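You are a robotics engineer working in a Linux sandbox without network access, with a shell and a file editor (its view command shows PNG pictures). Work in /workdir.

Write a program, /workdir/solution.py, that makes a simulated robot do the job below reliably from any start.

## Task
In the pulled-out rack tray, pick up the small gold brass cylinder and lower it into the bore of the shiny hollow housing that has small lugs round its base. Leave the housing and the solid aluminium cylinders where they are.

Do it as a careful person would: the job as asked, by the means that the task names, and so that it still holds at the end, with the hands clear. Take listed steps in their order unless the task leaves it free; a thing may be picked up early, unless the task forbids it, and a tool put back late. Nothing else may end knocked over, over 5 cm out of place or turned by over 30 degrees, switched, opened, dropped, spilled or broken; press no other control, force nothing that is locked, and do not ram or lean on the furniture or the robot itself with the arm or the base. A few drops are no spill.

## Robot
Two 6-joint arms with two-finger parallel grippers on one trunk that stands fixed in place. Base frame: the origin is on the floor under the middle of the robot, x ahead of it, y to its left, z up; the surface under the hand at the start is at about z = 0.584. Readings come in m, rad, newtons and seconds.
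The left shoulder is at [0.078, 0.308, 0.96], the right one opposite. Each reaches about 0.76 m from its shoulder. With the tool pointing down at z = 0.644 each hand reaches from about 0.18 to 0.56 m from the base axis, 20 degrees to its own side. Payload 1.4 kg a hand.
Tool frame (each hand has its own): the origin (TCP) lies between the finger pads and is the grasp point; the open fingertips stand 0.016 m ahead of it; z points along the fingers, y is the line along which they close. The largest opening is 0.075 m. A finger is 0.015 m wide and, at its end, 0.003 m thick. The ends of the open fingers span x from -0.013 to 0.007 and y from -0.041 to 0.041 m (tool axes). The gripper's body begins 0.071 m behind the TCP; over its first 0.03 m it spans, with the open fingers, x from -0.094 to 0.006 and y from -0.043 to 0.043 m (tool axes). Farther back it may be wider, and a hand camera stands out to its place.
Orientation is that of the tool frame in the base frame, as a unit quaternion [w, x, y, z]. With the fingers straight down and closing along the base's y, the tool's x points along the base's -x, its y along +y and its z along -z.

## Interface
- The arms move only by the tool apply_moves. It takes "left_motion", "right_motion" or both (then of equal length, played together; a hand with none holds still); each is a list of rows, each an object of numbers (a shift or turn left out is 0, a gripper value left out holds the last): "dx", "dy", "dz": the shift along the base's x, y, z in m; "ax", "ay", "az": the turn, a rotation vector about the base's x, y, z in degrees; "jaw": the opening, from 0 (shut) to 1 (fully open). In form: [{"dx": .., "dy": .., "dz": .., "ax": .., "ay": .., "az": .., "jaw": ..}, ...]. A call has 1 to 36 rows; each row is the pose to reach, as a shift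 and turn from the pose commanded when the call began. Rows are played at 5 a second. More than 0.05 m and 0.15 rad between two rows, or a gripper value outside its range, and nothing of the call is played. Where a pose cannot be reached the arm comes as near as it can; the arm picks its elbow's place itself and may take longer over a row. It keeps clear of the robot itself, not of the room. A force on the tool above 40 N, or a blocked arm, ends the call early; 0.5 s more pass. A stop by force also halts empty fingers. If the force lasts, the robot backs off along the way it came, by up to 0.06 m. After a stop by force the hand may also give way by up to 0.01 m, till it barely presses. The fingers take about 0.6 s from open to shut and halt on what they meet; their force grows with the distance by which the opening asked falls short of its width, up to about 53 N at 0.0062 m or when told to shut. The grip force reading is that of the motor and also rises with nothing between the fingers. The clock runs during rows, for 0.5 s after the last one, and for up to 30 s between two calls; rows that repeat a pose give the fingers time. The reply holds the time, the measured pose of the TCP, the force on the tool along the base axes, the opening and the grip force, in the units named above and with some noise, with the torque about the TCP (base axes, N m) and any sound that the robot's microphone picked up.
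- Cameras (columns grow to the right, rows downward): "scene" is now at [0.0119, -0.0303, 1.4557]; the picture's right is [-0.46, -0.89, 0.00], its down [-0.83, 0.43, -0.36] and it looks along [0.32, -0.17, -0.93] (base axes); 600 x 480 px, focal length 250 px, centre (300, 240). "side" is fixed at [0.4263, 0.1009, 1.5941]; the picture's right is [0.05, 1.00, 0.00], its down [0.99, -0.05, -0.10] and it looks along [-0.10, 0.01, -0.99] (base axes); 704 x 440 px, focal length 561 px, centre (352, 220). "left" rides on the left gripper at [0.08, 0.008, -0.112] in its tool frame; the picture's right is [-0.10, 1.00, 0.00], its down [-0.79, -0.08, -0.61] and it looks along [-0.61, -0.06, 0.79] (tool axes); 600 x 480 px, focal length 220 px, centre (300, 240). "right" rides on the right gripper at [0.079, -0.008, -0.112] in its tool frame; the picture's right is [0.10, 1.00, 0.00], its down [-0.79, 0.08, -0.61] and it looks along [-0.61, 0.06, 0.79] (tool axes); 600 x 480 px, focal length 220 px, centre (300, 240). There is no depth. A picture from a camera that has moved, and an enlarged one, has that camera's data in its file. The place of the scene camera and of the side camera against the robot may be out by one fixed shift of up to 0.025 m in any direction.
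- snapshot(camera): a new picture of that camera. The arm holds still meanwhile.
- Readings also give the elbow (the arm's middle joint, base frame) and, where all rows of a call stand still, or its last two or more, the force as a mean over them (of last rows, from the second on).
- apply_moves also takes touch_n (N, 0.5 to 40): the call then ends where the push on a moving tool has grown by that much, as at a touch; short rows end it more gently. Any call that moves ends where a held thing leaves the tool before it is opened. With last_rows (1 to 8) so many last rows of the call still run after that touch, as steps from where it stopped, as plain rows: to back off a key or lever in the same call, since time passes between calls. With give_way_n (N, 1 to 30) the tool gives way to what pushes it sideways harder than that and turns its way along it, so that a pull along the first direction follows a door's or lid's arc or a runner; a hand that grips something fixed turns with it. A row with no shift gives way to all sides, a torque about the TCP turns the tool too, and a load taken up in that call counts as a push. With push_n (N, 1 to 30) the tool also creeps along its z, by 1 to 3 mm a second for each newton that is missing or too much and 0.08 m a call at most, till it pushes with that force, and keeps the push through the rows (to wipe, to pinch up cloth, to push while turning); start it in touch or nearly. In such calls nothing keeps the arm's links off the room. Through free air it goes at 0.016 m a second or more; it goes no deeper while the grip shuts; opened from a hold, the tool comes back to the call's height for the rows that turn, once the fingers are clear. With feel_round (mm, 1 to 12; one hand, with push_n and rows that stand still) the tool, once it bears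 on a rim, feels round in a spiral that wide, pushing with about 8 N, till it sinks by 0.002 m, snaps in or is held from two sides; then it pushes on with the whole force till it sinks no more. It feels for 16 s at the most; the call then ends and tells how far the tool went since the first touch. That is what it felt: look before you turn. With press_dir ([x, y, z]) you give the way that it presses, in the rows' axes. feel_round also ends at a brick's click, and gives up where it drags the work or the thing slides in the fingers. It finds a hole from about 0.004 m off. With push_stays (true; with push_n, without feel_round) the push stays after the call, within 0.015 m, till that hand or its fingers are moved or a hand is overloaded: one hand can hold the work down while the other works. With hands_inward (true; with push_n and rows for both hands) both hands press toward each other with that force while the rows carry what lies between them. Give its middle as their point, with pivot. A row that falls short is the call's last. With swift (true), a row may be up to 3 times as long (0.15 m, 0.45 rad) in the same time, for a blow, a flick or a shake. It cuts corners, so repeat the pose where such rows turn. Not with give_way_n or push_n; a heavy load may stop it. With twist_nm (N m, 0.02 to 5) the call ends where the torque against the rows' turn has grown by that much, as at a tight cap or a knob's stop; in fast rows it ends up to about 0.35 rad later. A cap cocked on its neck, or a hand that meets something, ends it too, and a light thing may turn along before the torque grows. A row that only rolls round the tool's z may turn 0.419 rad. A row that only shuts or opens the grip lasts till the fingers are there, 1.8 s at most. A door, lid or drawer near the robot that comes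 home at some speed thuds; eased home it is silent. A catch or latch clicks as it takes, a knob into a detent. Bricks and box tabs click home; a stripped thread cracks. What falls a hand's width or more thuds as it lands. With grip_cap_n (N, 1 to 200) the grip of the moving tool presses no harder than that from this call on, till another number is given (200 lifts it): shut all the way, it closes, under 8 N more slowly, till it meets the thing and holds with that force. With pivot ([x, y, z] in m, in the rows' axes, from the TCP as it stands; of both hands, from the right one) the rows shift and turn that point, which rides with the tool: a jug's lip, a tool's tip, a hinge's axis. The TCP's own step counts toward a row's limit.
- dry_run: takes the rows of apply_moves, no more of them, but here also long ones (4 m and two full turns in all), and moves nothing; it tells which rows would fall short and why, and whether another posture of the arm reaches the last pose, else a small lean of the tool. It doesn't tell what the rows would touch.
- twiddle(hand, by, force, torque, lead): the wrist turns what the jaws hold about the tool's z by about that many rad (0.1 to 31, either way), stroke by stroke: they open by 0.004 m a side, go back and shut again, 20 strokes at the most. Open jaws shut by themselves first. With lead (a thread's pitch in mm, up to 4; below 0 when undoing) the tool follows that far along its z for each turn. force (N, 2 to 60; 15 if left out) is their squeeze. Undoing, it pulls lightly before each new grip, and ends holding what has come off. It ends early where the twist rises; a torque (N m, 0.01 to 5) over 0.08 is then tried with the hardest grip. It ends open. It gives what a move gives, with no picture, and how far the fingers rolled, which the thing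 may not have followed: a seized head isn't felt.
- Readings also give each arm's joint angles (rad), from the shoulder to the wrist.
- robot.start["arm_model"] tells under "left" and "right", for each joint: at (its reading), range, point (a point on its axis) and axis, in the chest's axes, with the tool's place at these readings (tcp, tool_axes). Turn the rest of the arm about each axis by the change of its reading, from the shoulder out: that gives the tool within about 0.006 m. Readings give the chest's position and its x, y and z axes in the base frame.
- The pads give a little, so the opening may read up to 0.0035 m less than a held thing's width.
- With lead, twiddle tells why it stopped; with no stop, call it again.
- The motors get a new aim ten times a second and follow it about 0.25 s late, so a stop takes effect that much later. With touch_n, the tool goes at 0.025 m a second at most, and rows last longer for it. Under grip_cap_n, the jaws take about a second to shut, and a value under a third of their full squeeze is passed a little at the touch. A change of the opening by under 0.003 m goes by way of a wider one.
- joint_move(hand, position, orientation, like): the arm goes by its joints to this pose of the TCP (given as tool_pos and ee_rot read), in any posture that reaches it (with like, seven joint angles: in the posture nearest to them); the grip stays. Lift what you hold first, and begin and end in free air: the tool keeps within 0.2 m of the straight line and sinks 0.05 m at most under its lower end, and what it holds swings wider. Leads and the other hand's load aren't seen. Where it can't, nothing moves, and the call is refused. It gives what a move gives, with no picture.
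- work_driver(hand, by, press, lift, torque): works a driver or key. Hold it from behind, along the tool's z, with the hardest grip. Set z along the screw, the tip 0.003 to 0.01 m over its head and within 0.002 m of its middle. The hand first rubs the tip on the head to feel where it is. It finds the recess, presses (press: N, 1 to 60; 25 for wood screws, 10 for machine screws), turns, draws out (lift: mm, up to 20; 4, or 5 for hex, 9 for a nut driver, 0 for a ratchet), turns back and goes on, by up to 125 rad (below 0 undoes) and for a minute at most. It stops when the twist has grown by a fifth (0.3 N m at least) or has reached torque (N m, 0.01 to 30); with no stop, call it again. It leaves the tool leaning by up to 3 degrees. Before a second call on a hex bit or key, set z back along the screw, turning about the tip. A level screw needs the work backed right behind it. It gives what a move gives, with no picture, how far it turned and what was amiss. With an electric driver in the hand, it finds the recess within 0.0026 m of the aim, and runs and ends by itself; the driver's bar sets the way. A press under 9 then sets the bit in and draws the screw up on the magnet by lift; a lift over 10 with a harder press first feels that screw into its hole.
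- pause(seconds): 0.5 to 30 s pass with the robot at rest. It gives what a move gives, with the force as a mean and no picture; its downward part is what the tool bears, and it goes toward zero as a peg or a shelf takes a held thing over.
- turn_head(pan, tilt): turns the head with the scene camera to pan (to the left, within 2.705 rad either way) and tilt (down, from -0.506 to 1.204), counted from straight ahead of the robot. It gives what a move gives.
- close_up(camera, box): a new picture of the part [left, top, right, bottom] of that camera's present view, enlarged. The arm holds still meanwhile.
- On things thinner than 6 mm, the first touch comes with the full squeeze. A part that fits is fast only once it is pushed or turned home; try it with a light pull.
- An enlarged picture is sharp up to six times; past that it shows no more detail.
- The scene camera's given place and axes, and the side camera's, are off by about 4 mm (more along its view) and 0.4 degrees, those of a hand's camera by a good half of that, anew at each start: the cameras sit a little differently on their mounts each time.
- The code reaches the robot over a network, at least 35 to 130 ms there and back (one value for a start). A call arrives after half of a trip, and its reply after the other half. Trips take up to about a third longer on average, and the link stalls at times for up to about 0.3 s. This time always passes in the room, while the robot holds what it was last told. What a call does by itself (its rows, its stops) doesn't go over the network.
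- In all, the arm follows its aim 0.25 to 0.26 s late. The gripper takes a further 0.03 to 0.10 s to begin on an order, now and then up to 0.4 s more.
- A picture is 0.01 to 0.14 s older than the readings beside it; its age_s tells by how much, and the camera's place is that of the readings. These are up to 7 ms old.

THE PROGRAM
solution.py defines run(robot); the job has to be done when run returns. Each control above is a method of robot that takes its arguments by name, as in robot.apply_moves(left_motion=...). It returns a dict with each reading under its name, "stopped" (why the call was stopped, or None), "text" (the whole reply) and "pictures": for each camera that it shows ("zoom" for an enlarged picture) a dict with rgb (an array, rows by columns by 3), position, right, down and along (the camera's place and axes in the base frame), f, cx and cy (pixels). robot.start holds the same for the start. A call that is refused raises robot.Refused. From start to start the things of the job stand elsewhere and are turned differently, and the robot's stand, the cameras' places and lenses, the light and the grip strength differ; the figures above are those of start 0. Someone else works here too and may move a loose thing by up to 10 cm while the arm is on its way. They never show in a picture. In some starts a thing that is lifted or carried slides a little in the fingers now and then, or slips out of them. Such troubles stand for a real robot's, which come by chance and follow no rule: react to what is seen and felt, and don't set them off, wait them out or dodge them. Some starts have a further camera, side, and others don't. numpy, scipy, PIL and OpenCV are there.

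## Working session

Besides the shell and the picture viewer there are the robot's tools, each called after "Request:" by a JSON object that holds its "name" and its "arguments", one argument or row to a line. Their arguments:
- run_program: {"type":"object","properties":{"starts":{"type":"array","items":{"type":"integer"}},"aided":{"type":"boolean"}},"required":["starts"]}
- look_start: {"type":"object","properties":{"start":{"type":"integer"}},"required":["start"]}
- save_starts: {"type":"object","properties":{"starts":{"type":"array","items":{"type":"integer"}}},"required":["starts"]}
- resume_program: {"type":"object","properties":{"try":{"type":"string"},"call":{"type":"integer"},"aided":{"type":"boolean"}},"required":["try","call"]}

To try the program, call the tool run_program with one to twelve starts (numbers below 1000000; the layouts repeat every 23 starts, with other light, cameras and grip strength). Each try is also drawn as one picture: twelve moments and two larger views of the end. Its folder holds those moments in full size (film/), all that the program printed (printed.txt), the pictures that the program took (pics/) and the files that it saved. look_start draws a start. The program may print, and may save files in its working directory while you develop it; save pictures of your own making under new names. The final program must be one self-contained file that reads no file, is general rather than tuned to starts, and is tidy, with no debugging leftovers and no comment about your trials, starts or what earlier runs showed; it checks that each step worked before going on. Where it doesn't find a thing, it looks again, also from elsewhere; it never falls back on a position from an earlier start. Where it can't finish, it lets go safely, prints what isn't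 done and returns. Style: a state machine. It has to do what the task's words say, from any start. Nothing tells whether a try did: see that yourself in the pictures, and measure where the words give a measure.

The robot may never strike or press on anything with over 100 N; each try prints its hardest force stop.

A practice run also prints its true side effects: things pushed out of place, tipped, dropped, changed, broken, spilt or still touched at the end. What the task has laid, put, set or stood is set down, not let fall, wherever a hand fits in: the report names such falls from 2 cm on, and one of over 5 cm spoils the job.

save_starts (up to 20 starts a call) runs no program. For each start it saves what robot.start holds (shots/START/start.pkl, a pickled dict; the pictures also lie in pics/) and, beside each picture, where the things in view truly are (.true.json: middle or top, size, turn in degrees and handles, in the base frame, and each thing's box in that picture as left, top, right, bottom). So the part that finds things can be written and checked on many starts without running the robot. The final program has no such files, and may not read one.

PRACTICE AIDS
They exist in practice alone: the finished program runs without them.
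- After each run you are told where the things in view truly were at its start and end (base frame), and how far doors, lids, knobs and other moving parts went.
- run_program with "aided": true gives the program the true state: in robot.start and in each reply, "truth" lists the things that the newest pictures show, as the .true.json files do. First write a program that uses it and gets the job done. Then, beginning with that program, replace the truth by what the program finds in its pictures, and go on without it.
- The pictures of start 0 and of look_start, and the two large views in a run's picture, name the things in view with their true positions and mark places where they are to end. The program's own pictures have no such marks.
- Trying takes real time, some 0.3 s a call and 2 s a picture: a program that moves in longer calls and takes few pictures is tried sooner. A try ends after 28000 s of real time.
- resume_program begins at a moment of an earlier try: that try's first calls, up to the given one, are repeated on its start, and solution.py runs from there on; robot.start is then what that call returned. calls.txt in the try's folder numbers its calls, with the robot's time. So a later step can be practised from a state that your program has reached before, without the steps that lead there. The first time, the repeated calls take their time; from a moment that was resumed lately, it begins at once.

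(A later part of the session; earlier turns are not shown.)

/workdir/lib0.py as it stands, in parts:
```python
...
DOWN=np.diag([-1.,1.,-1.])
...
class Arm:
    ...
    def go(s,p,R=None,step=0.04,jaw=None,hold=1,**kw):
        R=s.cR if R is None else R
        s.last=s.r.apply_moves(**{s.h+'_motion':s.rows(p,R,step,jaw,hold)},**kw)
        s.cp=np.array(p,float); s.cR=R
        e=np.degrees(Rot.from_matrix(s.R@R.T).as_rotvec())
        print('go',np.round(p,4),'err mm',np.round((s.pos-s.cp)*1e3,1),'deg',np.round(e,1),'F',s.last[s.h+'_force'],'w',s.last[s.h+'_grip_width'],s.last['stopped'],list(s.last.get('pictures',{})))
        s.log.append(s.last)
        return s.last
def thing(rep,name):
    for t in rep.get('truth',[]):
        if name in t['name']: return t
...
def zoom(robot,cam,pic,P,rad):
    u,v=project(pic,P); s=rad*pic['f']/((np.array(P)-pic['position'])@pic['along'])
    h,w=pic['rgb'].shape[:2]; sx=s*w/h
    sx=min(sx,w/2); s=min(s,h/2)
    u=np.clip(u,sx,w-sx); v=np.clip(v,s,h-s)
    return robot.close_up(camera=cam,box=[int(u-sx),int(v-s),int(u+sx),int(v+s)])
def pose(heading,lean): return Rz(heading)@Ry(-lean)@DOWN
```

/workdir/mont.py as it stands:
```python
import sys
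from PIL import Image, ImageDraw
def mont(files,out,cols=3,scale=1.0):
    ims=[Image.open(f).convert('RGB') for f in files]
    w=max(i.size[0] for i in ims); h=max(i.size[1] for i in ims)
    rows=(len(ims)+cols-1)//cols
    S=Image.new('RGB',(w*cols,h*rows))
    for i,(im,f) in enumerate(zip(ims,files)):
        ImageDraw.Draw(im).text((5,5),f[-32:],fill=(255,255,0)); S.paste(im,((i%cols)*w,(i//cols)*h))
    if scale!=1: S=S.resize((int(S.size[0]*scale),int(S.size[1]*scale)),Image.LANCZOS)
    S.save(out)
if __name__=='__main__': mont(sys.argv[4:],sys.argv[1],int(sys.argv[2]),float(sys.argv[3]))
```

View /workdir/v/m.png

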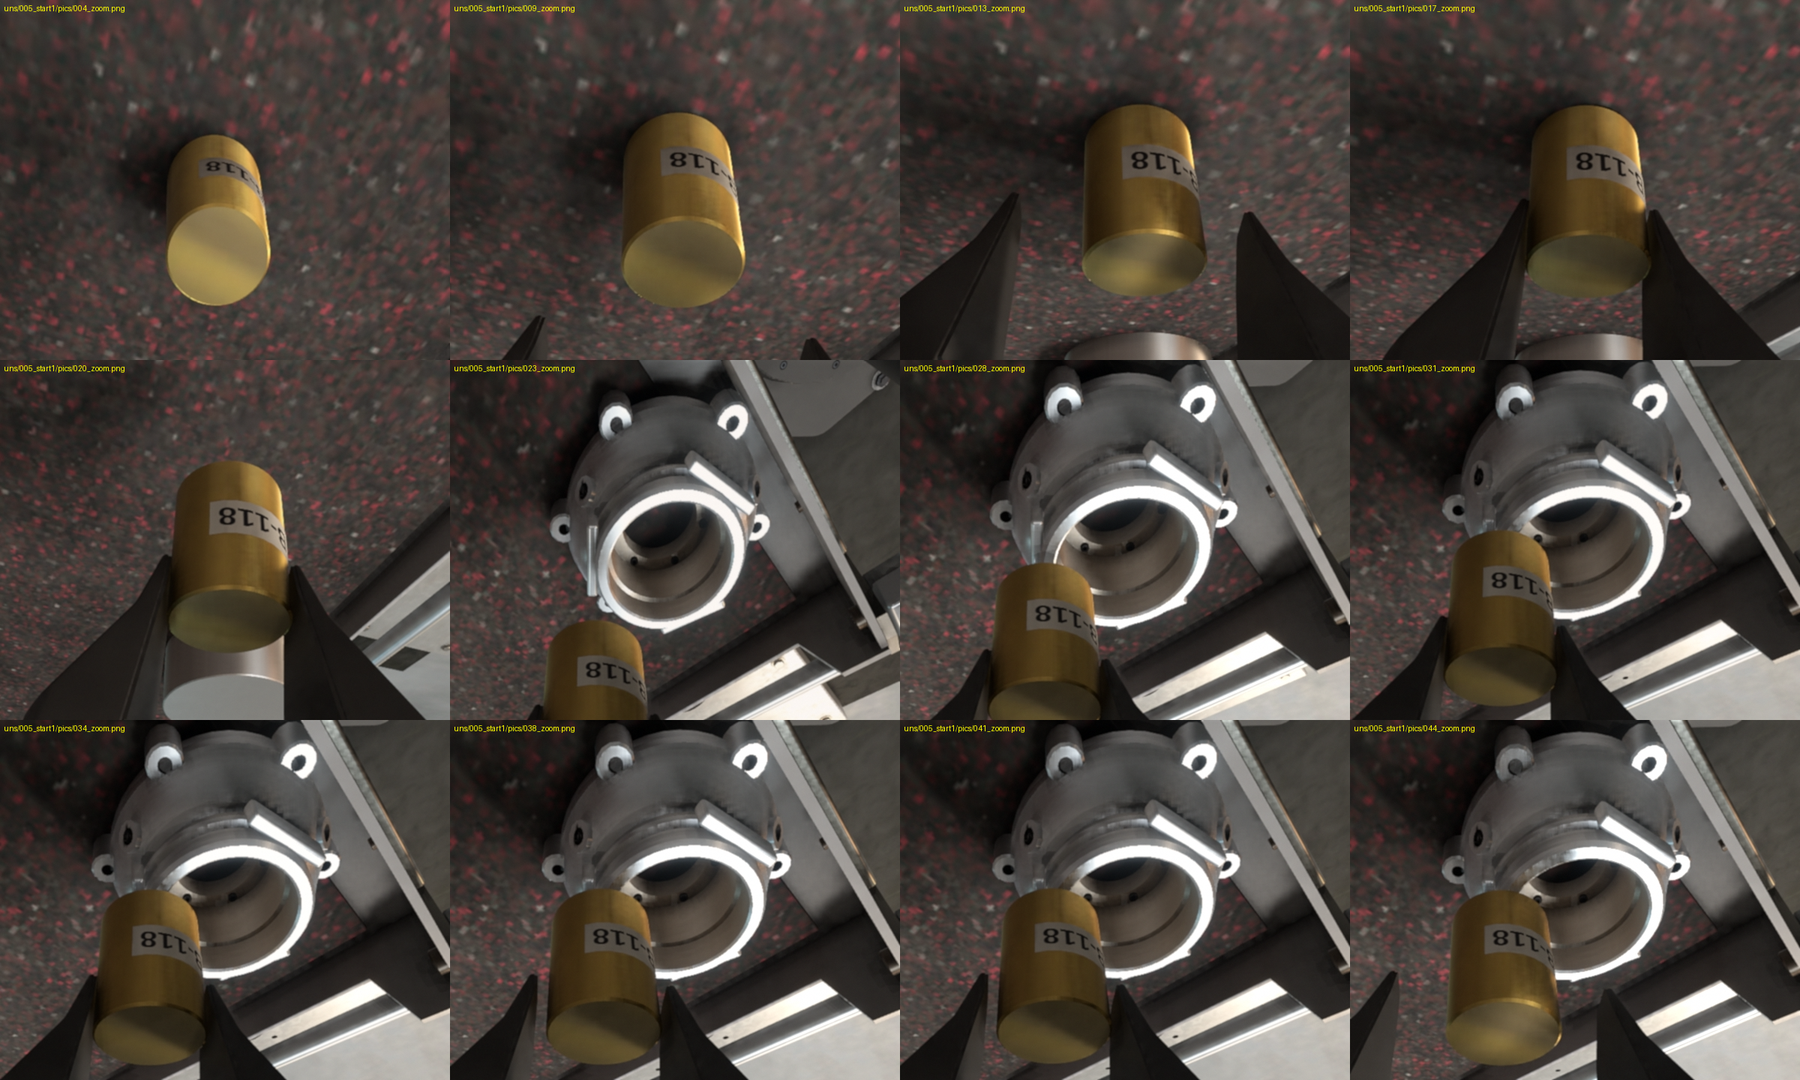

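```bash
cd /workdir; cat > exp4.py <<'EOF'
def run(robot):
    a=Arm(robot); l=Arm(robot,'left')
    l.go([0.30,0.33,0.98],DOWN)
    a.go([0.38,-0.17,0.78],pose(20,0))
    def hd(P): return math.degrees(math.atan2(P[1]+0.3,P[0]-0.06))
    def row(p,R):
        return dict(zip(['dx','dy','dz','ax','ay','az'],[float(x) for x in np.r_[np.array(p)-a.cp,np.degrees(Rot.from_matrix(R@a.cR.T).as_rotvec())]]))
    for P in ([0.232,-0.109],[0.20,-0.12],[0.29,-0.19],[0.25,-0.3],[0.29,-0.08]):
        for dh in (0,-45,45):
            for L in (-10,0,10,20,30,40):
                R=pose(hd(P)+dh,L)
                r=robot.dry_run(right_motion=[row([*P,z],R) for z in (0.76,0.72,0.68,0.645)])
                print(P,dh,L,r['text'][:230].replace('right hand would fall short: ',''))
EOF
cat lib0.py exp4.py > solution.py
```

```text
(no output)
```

Request:
{"name": "run_program", "arguments": {
  "starts": [1],
  "aided": true
}}

```text
start 1: the program ran to its end; ended at 12 s after 92 calls; force stops 0; side effects: none; picture: runs/006_start1/film.png
truly, at the start (base frame, m): 40 x 55 mm brass billet middle [0.427, -0.151, 0.611], turned -98.0 degrees; machined housing middle [0.232, -0.109, 0.612], turned 75.0 degrees; plywood offcut middle [0.409, -0.618, 0.977], turned -180.0 degrees; 89 x 160 mm aluminium billet middle [0.504, -0.59, 0.841], turned -160.0 degrees
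truly, at the end (base frame, m): 40 x 55 mm brass billet middle [0.427, -0.151, 0.611], turned -98.0 degrees; machined housing middle [0.232, -0.109, 0.612], turned 75.0 degrees; 120 x 57 mm aluminium disc middle [0.643, -0.054, 0.612], turned -175.0 degrees; upper middle rack drawer middle [0.7, -0.256, 0.576], slid to 0.527 (shut 0.0, open 0.527); 114 x 57 mm aluminium disc middle [0.743, -0.323, 0.612], turned -23.0 degrees; 89 x 160 mm aluminium billet middle [0.504, -0.59, 0.841], turned -160.0 degrees
truly, parts that move: upper middle rack drawer slides from 0 (shut) to 527 (open) mm: 527 at the start, 527 to 527 on the way, 527 at the end
 2, 3, 4 (row 1: the arm would meet the robot's body; short by 0.063 m and 0.419 rad; no clear posture reaches the last pose from here; it does with the tool turned by [-0.157, 0.157, -0.14] rad 
[0.25, -0.3] -45 40 row 1, 2, 3, 4 (row 1: the arm would meet the robot's body; short by 0.072 m and 0.506 rad; no clear posture reaches the last pose from here; it does with the tool turned by [-0.14, 0.14, -0.175] rad a
[0.25, -0.3] 45 -10 every row is in reach
[0.25, -0.3] 45 0 every row is in reach
[0.25, -0.3] 45 10 every row is in reach
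[0.25, -0.3] 45 20 row 1, 2, 3, 4 (row 1: the arm would meet the robot's body; short by 0.018 m and 0.052 rad; another posture of the arm reaches the last pose)
[0.25, -0.3] 45 30 row 1, 2, 3, 4 (row 1: the arm would meet the robot's body; short by 0.03 m and 0.105 rad; no clear posture reaches the last pose from here; it does with the tool turned by [-0.192, 0.192, 0.0] rad abo
[0.25, -0.3] 45 40 row 1, 2, 3, 4 (row 1: the arm would meet the robot's body; short by 0.04 m and 0.175 rad; no clear posture reaches the last pose from here; it does with the tool turned by [-0.192, 0.192, 0.0] rad abo
[0.29, -0.08] 0 -10 every row is in reach
[0.29, -0.08] 0 0 every row is in reach
[0.29, -0.08] 0 10 every row is in reach
[0.29, -0.08] 0 20 every row is in reach
[0.29, -0.08] 0 30 every row is in reach
[0.29, -0.08] 0 40 row 4 (row 4: the arm would meet the robot's body; short by 0.028 m and 0.0 rad; no clear posture reaches the last pose from here; it does with the tool turned by [-0.227, 0.035, -0.122] rad about the 
[0.29, -0.08] -45 -10 every row is in reach
[0.29, -0.08] -45 0 every row is in reach
[0.29, -0.08] -45 10 every row is in reach
[0.29, -0.08] -45 20 row 1, 2, 3, 4 (row 1: the arm would meet the robot's body; short by 0.013 m and 0.052 rad; another posture of the arm reaches the last pose)
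[0.29, -0.08] -45 30 row 1, 2, 3, 4 (row 1: the arm would meet the robot's body; short by 0.024 m and 0.122 rad; another posture of the arm reaches the last pose)
[0.29, -0.08] -45 40 row 1, 2, 3, 4 (row 1: the arm would meet the robot's body; short by 0.033 m and 0.209 rad; no clear posture reaches the last pose from here; it does with the tool turned by [-0.192, 0.0, -0.175] rad a
[0.29, -0.08] 45 -10 every row is in reach
[0.29, -0.08] 45 0 every row is in reach
[0.29, -0.08] 45 10 every row is in reach
[0.29, -0.08] 45 20 every row is in reach
[0.29, -0.08] 45 30 every row is in reach
[0.29, -0.08] 45 40 every row is in reach
```

```bash
cd /workdir; cat runs/006_start1/printed.txt | sed -e 's/no clear posture reaches the last pose from here/NOPOST/' | cut -c1-200
```

```text
go [0.3  0.33 0.98] err mm [-0.3  1.8 -1. ] deg [ 0.3 -0.2  0.2] F [-2.6, -0.1, -0.6] w 0.075 None []
go [ 0.38 -0.17  0.78] err mm [-1.5  0.   2.2] deg [ 0.  -0.2  0. ] F [-4.9, -1.9, 1.5] w 0.0749 None []
[0.232, -0.109] 0 -10 every row is in reach
[0.232, -0.109] 0 0 every row is in reach
[0.232, -0.109] 0 10 row 1, 2, 3, 4 (row 1: the arm would meet the robot's body; short by 0.011 m and 0.035 rad; another posture of the arm reaches the last pose)
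[0.232, -0.109] 0 20 row 1, 2, 3, 4 (row 1: the arm would meet the robot's body; short by 0.032 m and 0.122 rad; another posture of the arm reaches the last pose)
[0.232, -0.109] 0 30 row 1, 2, 3, 4 (row 1: the arm would meet the robot's body; short by 0.041 m and 0.175 rad; NOPOST; it does with the tool turned by [-0.192, 0.175, 0.0] rad ab
[0.232, -0.109] 0 40 row 1, 2, 3, 4 (row 1: the arm would meet the robot's body; short by 0.047 m and 0.244 rad; NOPOST; it does with the tool turned by [-0.384, 0.349, 0.0] rad ab
[0.232, -0.109] -45 -10 row 2, 3, 4 (row 2: the arm would meet the robot's body; short by 0.019 m and 0.0 rad; another posture of the arm reaches the last pose)
[0.232, -0.109] -45 0 row 2, 3, 4 (row 2: the arm would meet the robot's body; short by 0.036 m and 0.0 rad; another posture of the arm reaches the last pose)
[0.232, -0.109] -45 10 row 1, 2, 3, 4 (row 1: the arm would meet the robot's body; short by 0.038 m and 0.087 rad; another posture of the arm reaches the last pose)
[0.232, -0.109] -45 20 row 1, 2, 3, 4 (row 1: the arm would meet the robot's body; short by 0.057 m and 0.175 rad; another posture of the arm reaches the last pose)
[0.232, -0.109] -45 30 row 1, 2, 3, 4 (row 1: the arm would meet the robot's body; short by 0.071 m and 0.262 rad; NOPOST; it does with the tool turned by [-0.175, 0.175, -0.087] rad
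[0.232, -0.109] -45 40 row 1, 2, 3, 4 (row 1: the arm would meet the robot's body; short by 0.076 m and 0.349 rad; NOPOST; it does with the tool turned by [-0.297, 0.349, -0.244] rad
[0.232, -0.109] 45 -10 every row is in reach
[0.232, -0.109] 45 0 every row is in reach
[0.232, -0.109] 45 10 every row is in reach
[0.232, -0.109] 45 20 every row is in reach
[0.232, -0.109] 45 30 every row is in reach
[0.232, -0.109] 45 40 every row is in reach
[0.2, -0.12] 0 -10 row 1, 2, 3, 4 (row 1: the arm would meet the robot's body; short by 0.012 m and 0.035 rad; NOPOST; it does with the tool turned by [-0.209, 0.157, 0.0] rad ab
[0.2, -0.12] 0 0 row 1, 2, 3, 4 (row 1: the arm would meet the robot's body; short by 0.017 m and 0.052 rad; another posture of the arm reaches the last pose)
[0.2, -0.12] 0 10 row 1, 2, 3, 4 (row 1: the arm would meet the robot's body; short by 0.039 m and 0.122 rad; NOPOST; it does with the tool turned by [-0.209, 0.157, 0.0] rad ab
[0.2, -0.12] 0 20 row 1, 2, 3, 4 (row 1: the arm would meet the robot's body; short by 0.058 m and 0.209 rad; NOPOST; it does with the tool turned by [-0.209, 0.157, 0.0] rad ab
[0.2, -0.12] 0 30 row 1, 2, 3, 4 (row 1: the arm would meet the robot's body; short by 0.069 m and 0.297 rad; NOPOST; it does with the tool turned by [-0.419, 0.314, 0.0] rad ab
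[0.2, -0.12] 0 40 row 1, 2, 3, 4 (row 1: the arm would meet the robot's body; short by 0.077 m and 0.367 rad; NOPOST; it does with the tool turned by [-0.122, 0.454, 0.244] rad 
[0.2, -0.12] -45 -10 row 2, 3, 4 (row 2: the arm would meet the robot's body; short by 0.022 m and 0.0 rad; NOPOST; it does with the tool turned by [0.262, 0.035, -0.052] rad about
[0.2, -0.12] -45 0 row 2, 3, 4 (row 2: the arm would meet the robot's body; short by 0.036 m and 0.0 rad; another posture of the arm reaches the last pose)
[0.2, -0.12] -45 10 row 1, 2, 3, 4 (row 1: the arm would meet the robot's body; short by 0.056 m and 0.087 rad; another posture of the arm reaches the last pose)
[0.2, -0.12] -45 20 row 1, 2, 3, 4 (row 1: the arm would meet the robot's body; short by 0.08 m and 0.175 rad; NOPOST; it does with the tool turned by [-0.192, 0.157, -0.07] rad a
[0.2, -0.12] -45 30 row 1, 2, 3, 4 (row 1: the arm would meet the robot's body; short by 0.093 m and 0.279 rad; NOPOST; it does with the tool turned by [-0.367, 0.332, -0.192] rad
[0.2, -0.12] -45 40 row 1, 2, 3, 4 (row 1: the arm would meet the robot's body; short by 0.102 m and 0.401 rad; NOPOST; it does with the tool turned by [-0.07, 0.524, 0.0] rad abo
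[0.2, -0.12] 45 -10 row 1, 2, 3, 4 (row 1: the arm would meet the robot's body; short by 0.03 m and 0.209 rad; NOPOST; it does with the tool turned by [-0.209, 0.157, -0.035] rad 
[0.2, -0.12] 45 0 row 1, 2, 3, 4 (row 1: the arm would meet the robot's body; short by 0.029 m and 0.209 rad; NOPOST; it does with the tool turned by [-0.209, 0.157, 0.0] rad ab
[0.2, -0.12] 45 10 row 1, 2, 3, 4 (row 1: the arm would meet the robot's body; short by 0.03 m and 0.209 rad; NOPOST; it does with the tool turned by [-0.209, 0.157, 0.035] rad a
[0.2, -0.12] 45 20 row 1, 2, 3, 4 (row 1: the arm would meet the robot's body; short by 0.03 m and 0.209 rad; NOPOST; it does with the tool turned by [-0.209, 0.157, 0.07] rad ab
[0.2, -0.12] 45 30 row 1, 2, 3, 4 (row 1: the arm would meet the robot's body; short by 0.029 m and 0.209 rad; NOPOST; it does with the tool turned by [-0.209, 0.14, 0.087] rad a
[0.2, -0.12] 45 40 row 1, 2, 3, 4 (row 1: the arm would meet the robot's body; short by 0.029 m and 0.244 rad; NOPOST; it does with the tool turned by [-0.209, 0.122, 0.122] rad 
[0.29, -0.19] 0 -10 every row is in reach
[0.29, -0.19] 0 0 every row is in reach
[0.29, -0.19] 0 10 every row is in reach
[0.29, -0.19] 0 20 every row is in reach
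[0.29, -0.19] 0 30 row 1, 2, 3, 4 (row 1: the arm would meet the robot's body; short by 0.008 m and 0.052 rad; another posture of the arm reaches the last pose)
[0.29, -0.19] 0 40 row 1, 2, 3, 4 (row 1: the arm would meet the robot's body; short by 0.013 m and 0.105 rad; NOPOST; it does with the tool turned by [-0.209, 0.105, -0.122] rad
[0.29, -0.19] -45 -10 every row is in reach
[0.29, -0.19] -45 0 every row is in reach
[0.29, -0.19] -45 10 every row is in reach
[0.29, -0.19] -45 20 row 1, 2, 3, 4 (row 1: the arm would meet the robot's body; short by 0.007 m and 0.052 rad; another posture of the arm reaches the last pose)
[0.29, -0.19] -45 30 row 1, 2, 3, 4 (row 1: the arm would meet the robot's body; short by 0.016 m and 0.157 rad; another posture of the arm reaches the last pose)
[0.29, -0.19] -45 40 row 1, 2, 3, 4 (row 1: the arm would meet the robot's body; short by 0.023 m and 0.227 rad; NOPOST; it does with the tool turned by [-0.192, 0.07, -0.175] rad 
[0.29, -0.19] 45 -10 every row is in reach
[0.29, -0.19] 45 0 every row is in reach
[0.29, -0.19] 45 10 every row is in reach
[0.29, -0.19] 45 20 every row is in reach
[0.29, -0.19] 45 30 every row is in reach
[0.29, -0.19] 45 40 every row is in reach
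[0.25, -0.3] 0 -10 every row is in reach
[0.25, -0.3] 0 0 row 2, 3, 4 (row 2: the arm would meet the robot's body; short by 0.036 m and 0.0 rad; another posture of the arm reaches the last pose)
[0.25, -0.3] 0 10 row 1, 2, 3, 4 (row 1: the arm would meet the robot's body; short by 0.029 m and 0.07 rad; another posture of the arm reaches the last pose)
[0.25, -0.3] 0 20 row 1, 2, 3, 4 (row 1: the arm would meet the robot's body; short by 0.058 m and 0.157 rad; another posture of the arm reaches the last pose)
[0.25, -0.3] 0 30 row 1, 2, 3, 4 (row 1: the arm would meet the robot's body; short by 0.07 m and 0.244 rad; NOPOST; it does with the tool turned by [-0.157, 0.192, -0.087] rad 
[0.25, -0.3] 0 40 row 1, 2, 3, 4 (row 1: the arm would meet the robot's body; short by 0.079 m and 0.332 rad; NOPOST; it does with the tool turned by [-0.279, 0.367, -0.244] rad
[0.25, -0.3] -45 -10 every row is in reach
[0.25, -0.3] -45 0 every row is in reach
[0.25, -0.3] -45 10 row 1, 2, 3, 4 (row 1: the arm would meet the robot's body; short by 0.012 m and 0.07 rad; another posture of the arm reaches the last pose)
[0.25, -0.3] -45 20 row 1, 2, 3, 4 (row 1: the arm would meet the robot's body; short by 0.047 m and 0.279 rad; another posture of the arm reaches the last pose)
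[0.25, -0.3] -45 30 row 1, 2, 3, 4 (row 1: the arm would meet the robot's body; short by 0.063 m and 0.419 rad; NOPOST; it does with the tool turned by [-0.157, 0.157, -0.14] rad 
[0.25, -0.3] -45 40 row 1, 2, 3, 4 (row 1: the arm would meet the robot's body; short by 0.072 m and 0.506 rad; NOPOST; it does with the tool turned by [-0.14, 0.14, -0.175] rad a
[0.25, -0.3] 45 -10 every row is in reach
[0.25, -0.3] 45 0 every row is in reach
[0.25, -0.3] 45 10 every row is in reach
[0.25, -0.3] 45 20 row 1, 2, 3, 4 (row 1: the arm would meet the robot's body; short by 0.018 m and 0.052 rad; another posture of the arm reaches the last pose)
[0.25, -0.3] 45 30 row 1, 2, 3, 4 (row 1: the arm would meet the robot's body; short by 0.03 m and 0.105 rad; NOPOST; it does with the tool turned by [-0.192, 0.192, 0.0] rad abo
[0.25, -0.3] 45 40 row 1, 2, 3, 4 (row 1: the arm would meet the robot's body; short by 0.04 m and 0.175 rad; NOPOST; it does with the tool turned by [-0.192, 0.192, 0.0] rad abo
[0.29, -0.08] 0 -10 every row is in reach
[0.29, -0.08] 0 0 every row is in reach
[0.29, -0.08] 0 10 every row is in reach
[0.29, -0.08] 0 20 every row is in reach
[0.29, -0.08] 0 30 every row is in reach
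[0.29, -0.08] 0 40 row 4 (row 4: the arm would meet the robot's body; short by 0.028 m and 0.0 rad; NOPOST; it does with the tool turned by [-0.227, 0.035, -0.122] rad about the 
[0.29, -0.08] -45 -10 every row is in reach
[0.29, -0.08] -45 0 every row is in reach
[0.29, -0.08] -45 10 every row is in reach
[0.29, -0.08] -45 20 row 1, 2, 3, 4 (row 1: the arm would meet the robot's body; short by 0.013 m and 0.052 rad; another posture of the arm reaches the last pose)
[0.29, -0.08] -45 30 row 1, 2, 3, 4 (row 1: the arm would meet the robot's body; short by 0.024 m and 0.122 rad; another posture of the arm reaches the last pose)
[0.29, -0.08] -45 40 row 1, 2, 3, 4 (row 1: the arm would meet the robot's body; short by 0.033 m and 0.209 rad; NOPOST; it does with the tool turned by [-0.192, 0.0, -0.175] rad a
[0.29, -0.08] 45 -10 every row is in reach
[0.29, -0.08] 45 0 every row is in reach
[0.29, -0.08] 45 10 every row is in reach
[0.29, -0.08] 45 20 every row is in reach
[0.29, -0.08] 45 30 every row is in reach
[0.29, -0.08] 45 40 every row is in reach
```

```bash
cd /workdir; cat > exp3.py <<'EOF'
def run(robot):
    a=Arm(robot); l=Arm(robot,'left')
    H=np.array(thing(robot.start,'housing')['centre']); B=np.array(thing(robot.start,'brass')['centre'])
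    l.go([0.30,0.33,0.98],DOWN)
    def hd(P): return math.degrees(math.atan2(P[1]+0.3,P[0]-0.06))
    def look(P,rad):
        r=robot.snapshot(camera='right'); a.log.append(r)
        z=zoom(robot,'right',r['pictures']['right'],P,rad); a.log.append(z)
        b=thing(r,'brass'); h=thing(r,'housing')
        print('   truth',b and (b['centre'],b['tilt'],b['foot_top_z']),h and (h['centre'],h['yaw']), 'tcp',a.pos)
        return b,h
    def settle(p,R,**kw):
        a.go(p+(a.cp-a.pos),R,**kw)
        a.go(a.cp+(p-a.pos),R)
    L=28 if np.hypot(B[0]-0.06,B[1]+0.3)>0.5 else 15
    b,h=None,None
    G=np.array([B[0],B[1],0.640])
    R=pose(hd(B),L)
    a.go(G+[0,0,0.14],R); b,h=look(B,0.07)
    G[:2]=b['centre'][:2]
    settle(G+[0,0,0.05],R); look(B,0.06)
    settle(G,R,step=0.02); look(B,0.06)
    a.go(a.cp,R,jaw=0,hold=5); look(B,0.06)
    a.go(a.cp+[0,0,0.11],R,step=0.02); look(a.pos-[0,0,0.025],0.06)
    R=pose(hd(H)+(35 if H[0]<0.33 else 0),L)
    T=np.array([H[0],H[1],0.64])
    settle(T+[0,0,0.11],R,step=0.03); b,h=look(T,0.08)
    T[:2]=h['centre'][:2]
    settle(T+[0,0,0.07],R); b,h=look(T,0.07)
    for k in range(2):
        a.go(a.cp+np.r_[np.array(h['centre'][:2])-b['centre'][:2],-0.005]); b,h=look(T,0.07)
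    for k in range(5):
        r=a.go(a.cp-[0,0,0.02],R,step=0.005,touch_n=8,hold=0); look(T,0.07)
        if r['stopped']: break
    r=robot.pause(seconds=0.5); print(r['right_force'],r.get('right_mean force'))
    for k in range(3):
        a.go(a.cp-[0,0,0.005],R,hold=3); print(a.last.get('right_mean force'))
    look(T,0.07)
    a.go(a.cp,R,jaw=0.60,hold=4); look(T,0.07)
    a.go(a.cp+[0,0,0.06],R,step=0.01); look(T,0.07)
    a.go(a.cp+[0,0,0.06],pose(hd(H)+(35 if H[0]<0.33 else 0),0),jaw=1); look(T,0.07)
    pickle.dump(a.log,open('log.pkl','wb'))
EOF
cat lib0.py exp3.py > solution.py
```

```text
(no output)
```

Request:
{"name": "run_program", "arguments": {
  "starts": [0],
  "aided": true
}}

```text
start 0: the program ran to its end; ended at 41 s after 56 calls; force stops 0; side effects: none; picture: runs/007_start0/film.png
truly, at the start (base frame, m): 40 x 55 mm brass billet middle [0.553, -0.042, 0.611], turned 65.0 degrees; machined housing middle [0.376, -0.139, 0.612], turned 155.0 degrees; plywood offcut middle [0.409, -0.618, 0.977], turned 180.0 degrees; 89 x 160 mm aluminium billet middle [0.504, -0.59, 0.841], turned -160.0 degrees
truly, at the end (base frame, m): 40 x 55 mm brass billet middle [0.382, -0.138, 0.623], turned 65.0 degrees; machined housing middle [0.376, -0.139, 0.612], turned 155.0 degrees; upper middle rack drawer middle [0.7, -0.256, 0.576], slid to 0.527 (shut 0.0, open 0.527); 120 x 57 mm aluminium disc middle [0.733, -0.054, 0.612], turned -175.0 degrees
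truly, parts that move: upper middle rack drawer slides from 0 (shut) to 527 (open) mm: 527 at the start, 527 to 527 on the way, 527 at the end
-10.6] deg [-1.9  4.   0.2] F [-2.3, -0.2, -3.3] w 0.0388 None []
   truth ([0.375, -0.136, 0.674], 4, [0.645, 0.704]) ([0.376, -0.139, 0.612], 155.0) tcp [ 0.3796 -0.1382  0.704 ]
go [ 0.4015 -0.1325  0.7096] err mm [-20.8  -8.8 -11.1] deg [-2.   4.1  0.1] F [-2.6, -0.6, -2.5] w 0.0388 None []
   truth ([0.377, -0.139, 0.669], 4, [0.64, 0.699]) ([0.376, -0.139, 0.612], 155.0) tcp [ 0.3807 -0.1413  0.6985]
go [ 0.4015 -0.1325  0.6896] err mm [-20.3  -9.  -10.3] deg [-2.   4.   0.1] F [-1.3, 0.1, -2.5] w 0.0388 None []
   truth ([0.378, -0.139, 0.65], 4, [0.621, 0.679]) ([0.376, -0.139, 0.612], 155.0) tcp [ 0.3812 -0.1415  0.6793]
go [ 0.4015 -0.1325  0.6696] err mm [-20.6  -9.7 -11. ] deg [-1.9  4.2 -0.1] F [-2.4, -1.5, -1.5] w 0.0388 None []
   truth ([0.377, -0.14, 0.629], 4, [0.6, 0.659]) ([0.376, -0.139, 0.612], 155.0) tcp [ 0.3809 -0.1422  0.6586]
go [ 0.4015 -0.1325  0.6496] err mm [-18.2  -8.2   3.4] deg [-1.8  3.7 -0. ] F [-1.6, -0.1, 0.1] w 0.0389 stopped in row 5 (right hand): the force on the tool changed by as much as was asked; the commanded pose now lies on the row's line, as far along as the tool got []
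   truth ([0.382, -0.138, 0.624], 1, [0.596, 0.652]) ([0.376, -0.139, 0.612], 155.0) tcp [ 0.3833 -0.1407  0.653 ]
[-1.1, 0.2, -0.2] [-0.32, -0.15, 0.84]
go [ 0.4015 -0.1325  0.6446] err mm [-18.3  -8.4   8.3] deg [-1.8  3.7 -0. ] F [-2.8, -0.5, 5.9] w 0.0389 None []
[-2.52, -1.1, 6.28]
go [ 0.4015 -0.1325  0.6396] err mm [-18.3  -8.4  13. ] deg [-1.8  3.7 -0. ] F [-5.2, -2.3, 12.6] w 0.0389 None []
[-6.09, -2.74, 13.38]
go [ 0.4015 -0.1325  0.6346] err mm [-18.2  -8.4  17.8] deg [-1.9  3.7 -0.2] F [-9.0, -4.1, 19.2] w 0.0389 None []
[-8.86, -4.25, 19.72]
   truth ([0.382, -0.138, 0.624], 1, [0.596, 0.651]) ([0.376, -0.139, 0.612], 155.0) tcp [ 0.3833 -0.1409  0.6524]
go [ 0.4015 -0.1325  0.6346] err mm [-14.5  -8.4  13.8] deg [-1.8  3.4 -0.2] F [-4.6, -1.7, 12.1] w 0.0448 None []
   truth ([0.382, -0.138, 0.623], 0, [0.596, 0.651]) ([0.376, -0.139, 0.612], 155.0) tcp [ 0.387  -0.1409  0.6484]
go [ 0.4015 -0.1325  0.6946] err mm [-15.2  -8.5   0. ] deg [-1.8  3.2 -0.1] F [0.9, 1.0, -3.2] w 0.0448 None []
   truth ([0.382, -0.138, 0.623], 0, [0.596, 0.651]) ([0.376, -0.139, 0.612], 155.0) tcp [ 0.3863 -0.141   0.6946]
go [ 0.4015 -0.1325  0.7546] err mm [-16.   -8.7   5.7] deg [-1.6  2.6 -0. ] F [-3.7, -1.7, 1.7] w 0.0749 None []
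   truth ([0.382, -0.138, 0.623], 0, [0.596, 0.651]) ([0.376, -0.139, 0.612], 155.0) tcp [ 0.3855 -0.1412  0.7603]
```

```bash
cd /workdir; cut -c1-170 runs/007_start0/printed.txt; python3 mont.py v/m.png 5 0.6 runs/007_start0/pics/*zoom*.png
```

```text
go [0.3  0.33 0.98] err mm [2.8 1.3 0.6] deg [ 0.   0.1 -0.2] F [3.7, 0.6, 0.5] w 0.0751 None []
go [ 0.553 -0.042  0.78 ] err mm [ 0.9 -1.   3.2] deg [ 0.3 -0.3 -0.6] F [1.5, 1.2, 0.8] w 0.0752 None []
   truth ([0.553, -0.042, 0.611], 0, [0.584, 0.639]) ([0.376, -0.139, 0.612], 155.0) tcp [ 0.5539 -0.043   0.7832]
go [ 0.5521 -0.041   0.6868] err mm [-0.2 -1.3  1.4] deg [-0.   0.3 -0.6] F [-5.1, -3.1, 1.8] w 0.0752 None []
go [ 0.5532 -0.0407  0.6886] err mm [ 1.  -0.5  1.7] deg [ 0.   0.  -0.5] F [-4.3, -2.0, 1.4] w 0.0752 None []
   truth ([0.553, -0.042, 0.611], 0, [0.584, 0.639]) ([0.376, -0.139, 0.612], 155.0) tcp [ 0.5542 -0.0412  0.6903]
go [ 0.552  -0.0415  0.6383] err mm [ 0.9 -0.2  5.6] deg [-0.   0.1 -0.4] F [-1.0, 0.0, 1.2] w 0.0752 None []
go [ 0.5521 -0.0418  0.6344] err mm [ 1.  -0.2  6.3] deg [ 0.   0.  -0.4] F [-4.8, -2.6, 3.0] w 0.0752 None []
   truth ([0.553, -0.042, 0.611], 0, [0.584, 0.639]) ([0.376, -0.139, 0.612], 155.0) tcp [ 0.5531 -0.042   0.6407]
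go [ 0.5521 -0.0418  0.6344] err mm [ 2.  -0.4  6.4] deg [-0.1 -0.1 -0.4] F [-3.1, -2.0, 3.0] w 0.0388 None []
   truth ([0.553, -0.042, 0.612], 0, [0.584, 0.639]) ([0.376, -0.139, 0.612], 155.0) tcp [ 0.5541 -0.0422  0.6408]
go [ 0.5521 -0.0418  0.7444] err mm [-19.3 -11.7 -32.8] deg [-2.5  4.7 -0.3] F [6.6, 2.4, -10.1] w 0.0388 None []
   truth ([0.527, -0.055, 0.68], 5, [0.65, 0.71]) ([0.376, -0.139, 0.612], 155.0) tcp [ 0.5328 -0.0535  0.7116]
go [ 0.3953 -0.1273  0.7828] err mm [-18.7 -12.4 -18.7] deg [-2.5  4.8  0.3] F [3.4, 0.4, -8.1] w 0.0388 None []
go [ 0.3947 -0.1266  0.7687] err mm [-14.1  -8.9  -9.5] deg [-1.9  3.5  0.4] F [-0.4, -1.3, -2.7] w 0.0388 None []
   truth ([0.377, -0.134, 0.73], 4, [0.701, 0.759]) ([0.376, -0.139, 0.612], 155.0) tcp [ 0.3806 -0.1355  0.7592]
go [ 0.3901 -0.1301  0.7195] err mm [-17.5  -9.5  -9.6] deg [-2.1  3.9  0.4] F [0.8, -0.2, -3.2] w 0.0388 None []
go [ 0.3935 -0.1295  0.7196] err mm [-21.1 -10.2 -11.7] deg [-2.1  4.2  0.3] F [-2.1, -1.3, -3.8] w 0.0388 None []
   truth ([0.369, -0.139, 0.678], 4, [0.649, 0.708]) ([0.376, -0.139, 0.612], 155.0) tcp [ 0.3724 -0.1397  0.7079]
go [ 0.4005 -0.1295  0.7146] err mm [-20.9  -8.7 -10.6] deg [-1.9  4.   0.2] F [-2.3, -0.2, -3.3] w 0.0388 None []
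   truth ([0.375, -0.136, 0.674], 4, [0.645, 0.704]) ([0.376, -0.139, 0.612], 155.0) tcp [ 0.3796 -0.1382  0.704 ]
go [ 0.4015 -0.1325  0.7096] err mm [-20.8  -8.8 -11.1] deg [-2.   4.1  0.1] F [-2.6, -0.6, -2.5] w 0.0388 None []
   truth ([0.377, -0.139, 0.669], 4, [0.64, 0.699]) ([0.376, -0.139, 0.612], 155.0) tcp [ 0.3807 -0.1413  0.6985]
go [ 0.4015 -0.1325  0.6896] err mm [-20.3  -9.  -10.3] deg [-2.   4.   0.1] F [-1.3, 0.1, -2.5] w 0.0388 None []
   truth ([0.378, -0.139, 0.65], 4, [0.621, 0.679]) ([0.376, -0.139, 0.612], 155.0) tcp [ 0.3812 -0.1415  0.6793]
go [ 0.4015 -0.1325  0.6696] err mm [-20.6  -9.7 -11. ] deg [-1.9  4.2 -0.1] F [-2.4, -1.5, -1.5] w 0.0388 None []
   truth ([0.377, -0.14, 0.629], 4, [0.6, 0.659]) ([0.376, -0.139, 0.612], 155.0) tcp [ 0.3809 -0.1422  0.6586]
go [ 0.4015 -0.1325  0.6496] err mm [-18.2  -8.2   3.4] deg [-1.8  3.7 -0. ] F [-1.6, -0.1, 0.1] w 0.0389 stopped in row 5 (right hand): the force on the tool changed by 
   truth ([0.382, -0.138, 0.624], 1, [0.596, 0.652]) ([0.376, -0.139, 0.612], 155.0) tcp [ 0.3833 -0.1407  0.653 ]
[-1.1, 0.2, -0.2] [-0.32, -0.15, 0.84]
go [ 0.4015 -0.1325  0.6446] err mm [-18.3  -8.4   8.3] deg [-1.8  3.7 -0. ] F [-2.8, -0.5, 5.9] w 0.0389 None []
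[-2.52, -1.1, 6.28]
go [ 0.4015 -0.1325  0.6396] err mm [-18.3  -8.4  13. ] deg [-1.8  3.7 -0. ] F [-5.2, -2.3, 12.6] w 0.0389 None []
[-6.09, -2.74, 13.38]
go [ 0.4015 -0.1325  0.6346] err mm [-18.2  -8.4  17.8] deg [-1.9  3.7 -0.2] F [-9.0, -4.1, 19.2] w 0.0389 None []
[-8.86, -4.25, 19.72]
   truth ([0.382, -0.138, 0.624], 1, [0.596, 0.651]) ([0.376, -0.139, 0.612], 155.0) tcp [ 0.3833 -0.1409  0.6524]
go [ 0.4015 -0.1325  0.6346] err mm [-14.5  -8.4  13.8] deg [-1.8  3.4 -0.2] F [-4.6, -1.7, 12.1] w 0.0448 None []
   truth ([0.382, -0.138, 0.623], 0, [0.596, 0.651]) ([0.376, -0.139, 0.612], 155.0) tcp [ 0.387  -0.1409  0.6484]
go [ 0.4015 -0.1325  0.6946] err mm [-15.2  -8.5   0. ] deg [-1.8  3.2 -0.1] F [0.9, 1.0, -3.2] w 0.0448 None []
   truth ([0.382, -0.138, 0.623], 0, [0.596, 0.651]) ([0.376, -0.139, 0.612], 155.0) tcp [ 0.3863 -0.141   0.6946]
go [ 0.4015 -0.1325  0.7546] err mm [-16.   -8.7   5.7] deg [-1.6  2.6 -0. ] F [-3.7, -1.7, 1.7] w 0.0749 None []
   truth ([0.382, -0.138, 0.623], 0, [0.596, 0.651]) ([0.376, -0.139, 0.612], 155.0) tcp [ 0.3855 -0.1412  0.7603]
```

View /workdir/v/m.png

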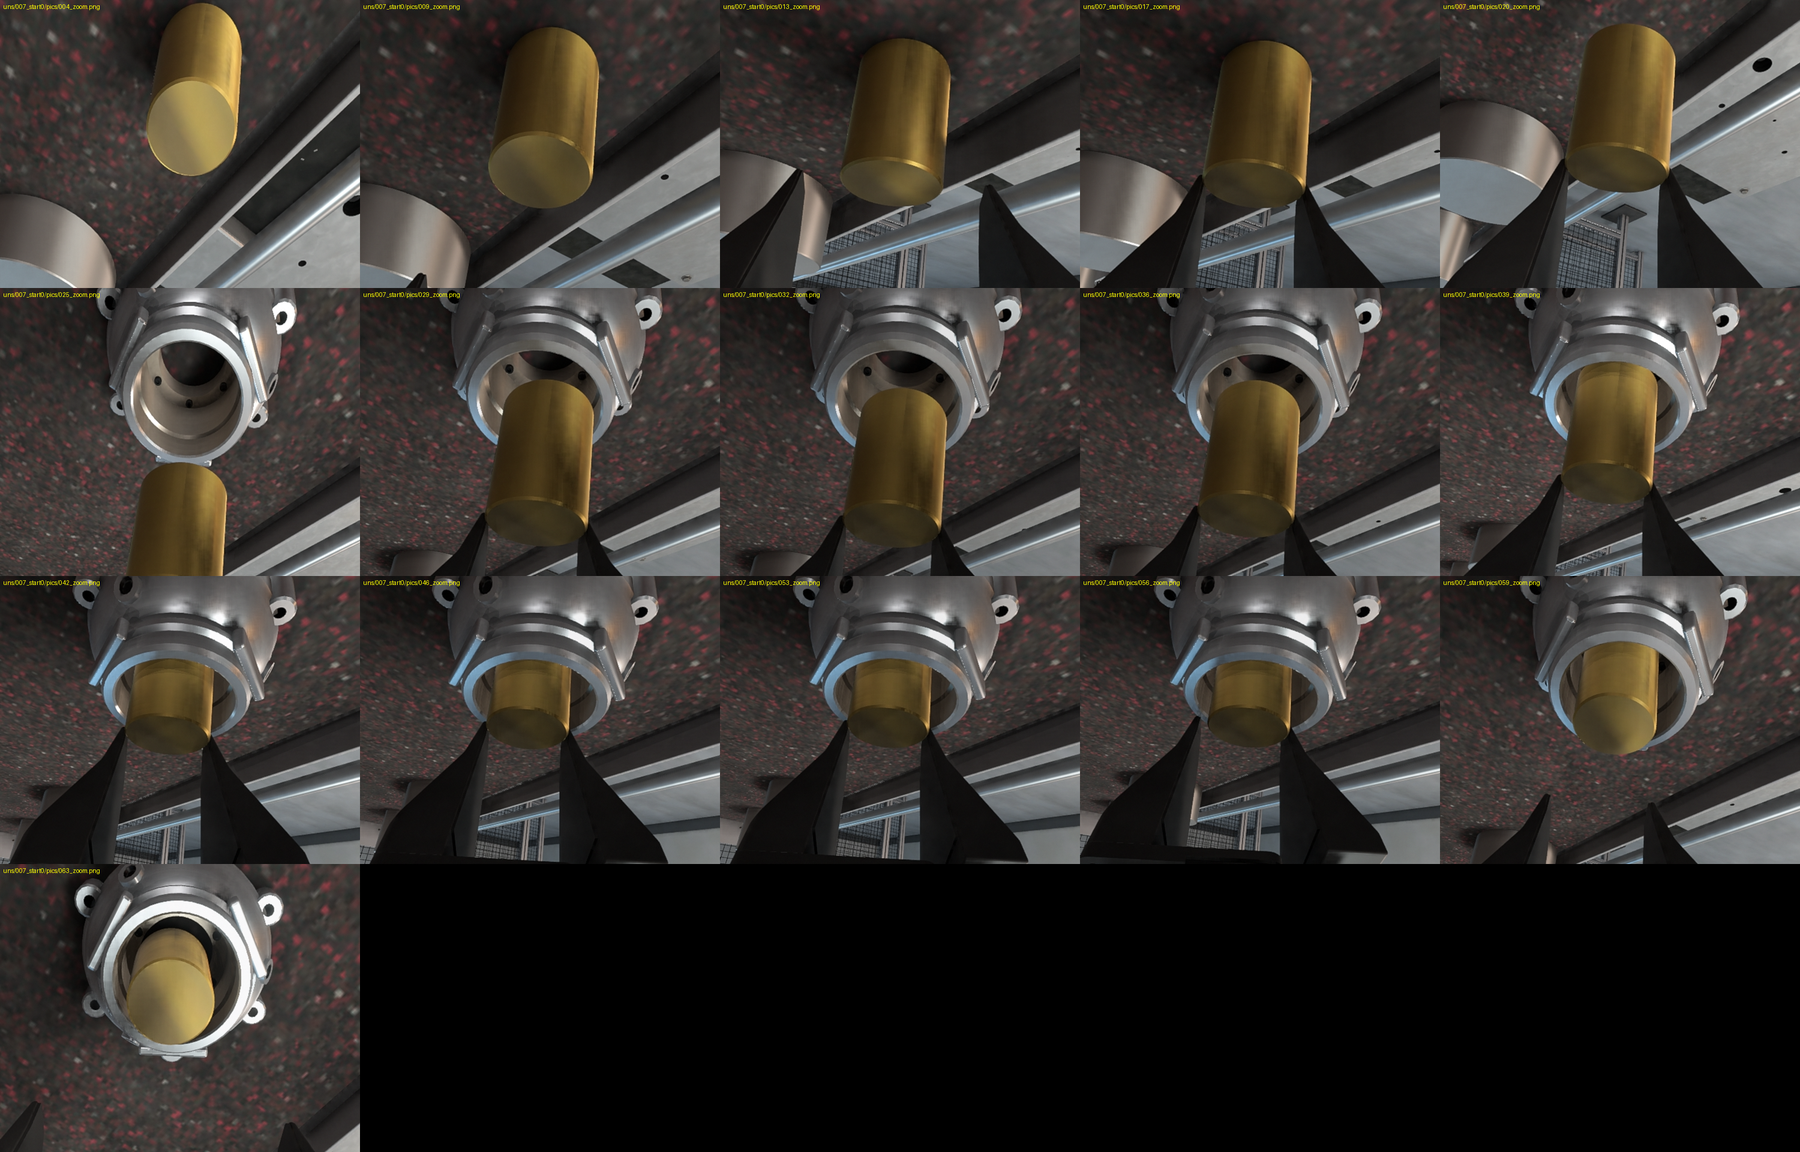

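```bash
cd /workdir; python3 -c "
import pickle,json,glob
L=pickle.load(open('runs/007_start0/log.pkl','rb'))
seen={}
for r in L:
    for t in r.get('truth',[]): seen[t['name']]=t
for t in seen.values(): print(t)
"; python3 mont.py v/m.png 3 1 runs/007_start0/pics/003_right.png runs/007_start0/pics/012_right.png runs/007_start0/pics/024_right.png runs/005_start1/pics/022_right.png runs/005_start1/pics/012_right.png runs/005_start1/pics/043_right.png; ls runs/007_start0/pics | grep right.png | tr '\n' ' '
```

```text
{'name': '40 x 55 mm brass billet', 'centre': [0.382, -0.138, 0.623], 'size': [0.04, 0.04, 0.055], 'yaw': 65.0, 'tilt': 0, 'foot_top_z': [0.596, 0.651]}
{'name': 'machined housing', 'centre': [0.376, -0.139, 0.612], 'size': [0.117, 0.103, 0.056], 'yaw': 155.0, 'tilt': 0, 'foot_top_z': [0.584, 0.64]}
{'name': '120 x 57 mm aluminium disc', 'centre': [0.733, -0.054, 0.612], 'size': [0.12, 0.12, 0.057], 'yaw': -175.0, 'tilt': 0, 'foot_top_z': [0.584, 0.641]}
{'name': 'upper middle rack drawer', 'centre': [0.7, -0.256, 0.576], 'handles': [[0.4, 0.046, 0.612]], 'moves': 'slides', 'axis': [0.0, 1.0, 0.0], 'now': 0.527, 'shut_open': [0.0, 0.527]}
{'name': '114 x 57 mm aluminium disc', 'centre': [0.833, -0.323, 0.612], 'size': [0.114, 0.114, 0.057], 'yaw': -23.0, 'tilt': 0, 'foot_top_z': [0.584, 0.641]}
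{'name': '90 x 90 mm aluminium billet', 'centre': [0.981, -0.051, 0.629], 'size': [0.09, 0.09, 0.09], 'yaw': -140.0, 'tilt': 0, 'foot_top_z': [0.584, 0.674]}
000_right.png 003_right.png 008_right.png 012_right.png 016_right.png 019_right.png 024_right.png 028_right.png 031_right.png 034_right.png 038_right.png 041_right.png 045_right.png 052_right.png 055_right.png 058_right.png 062_right.png 
```

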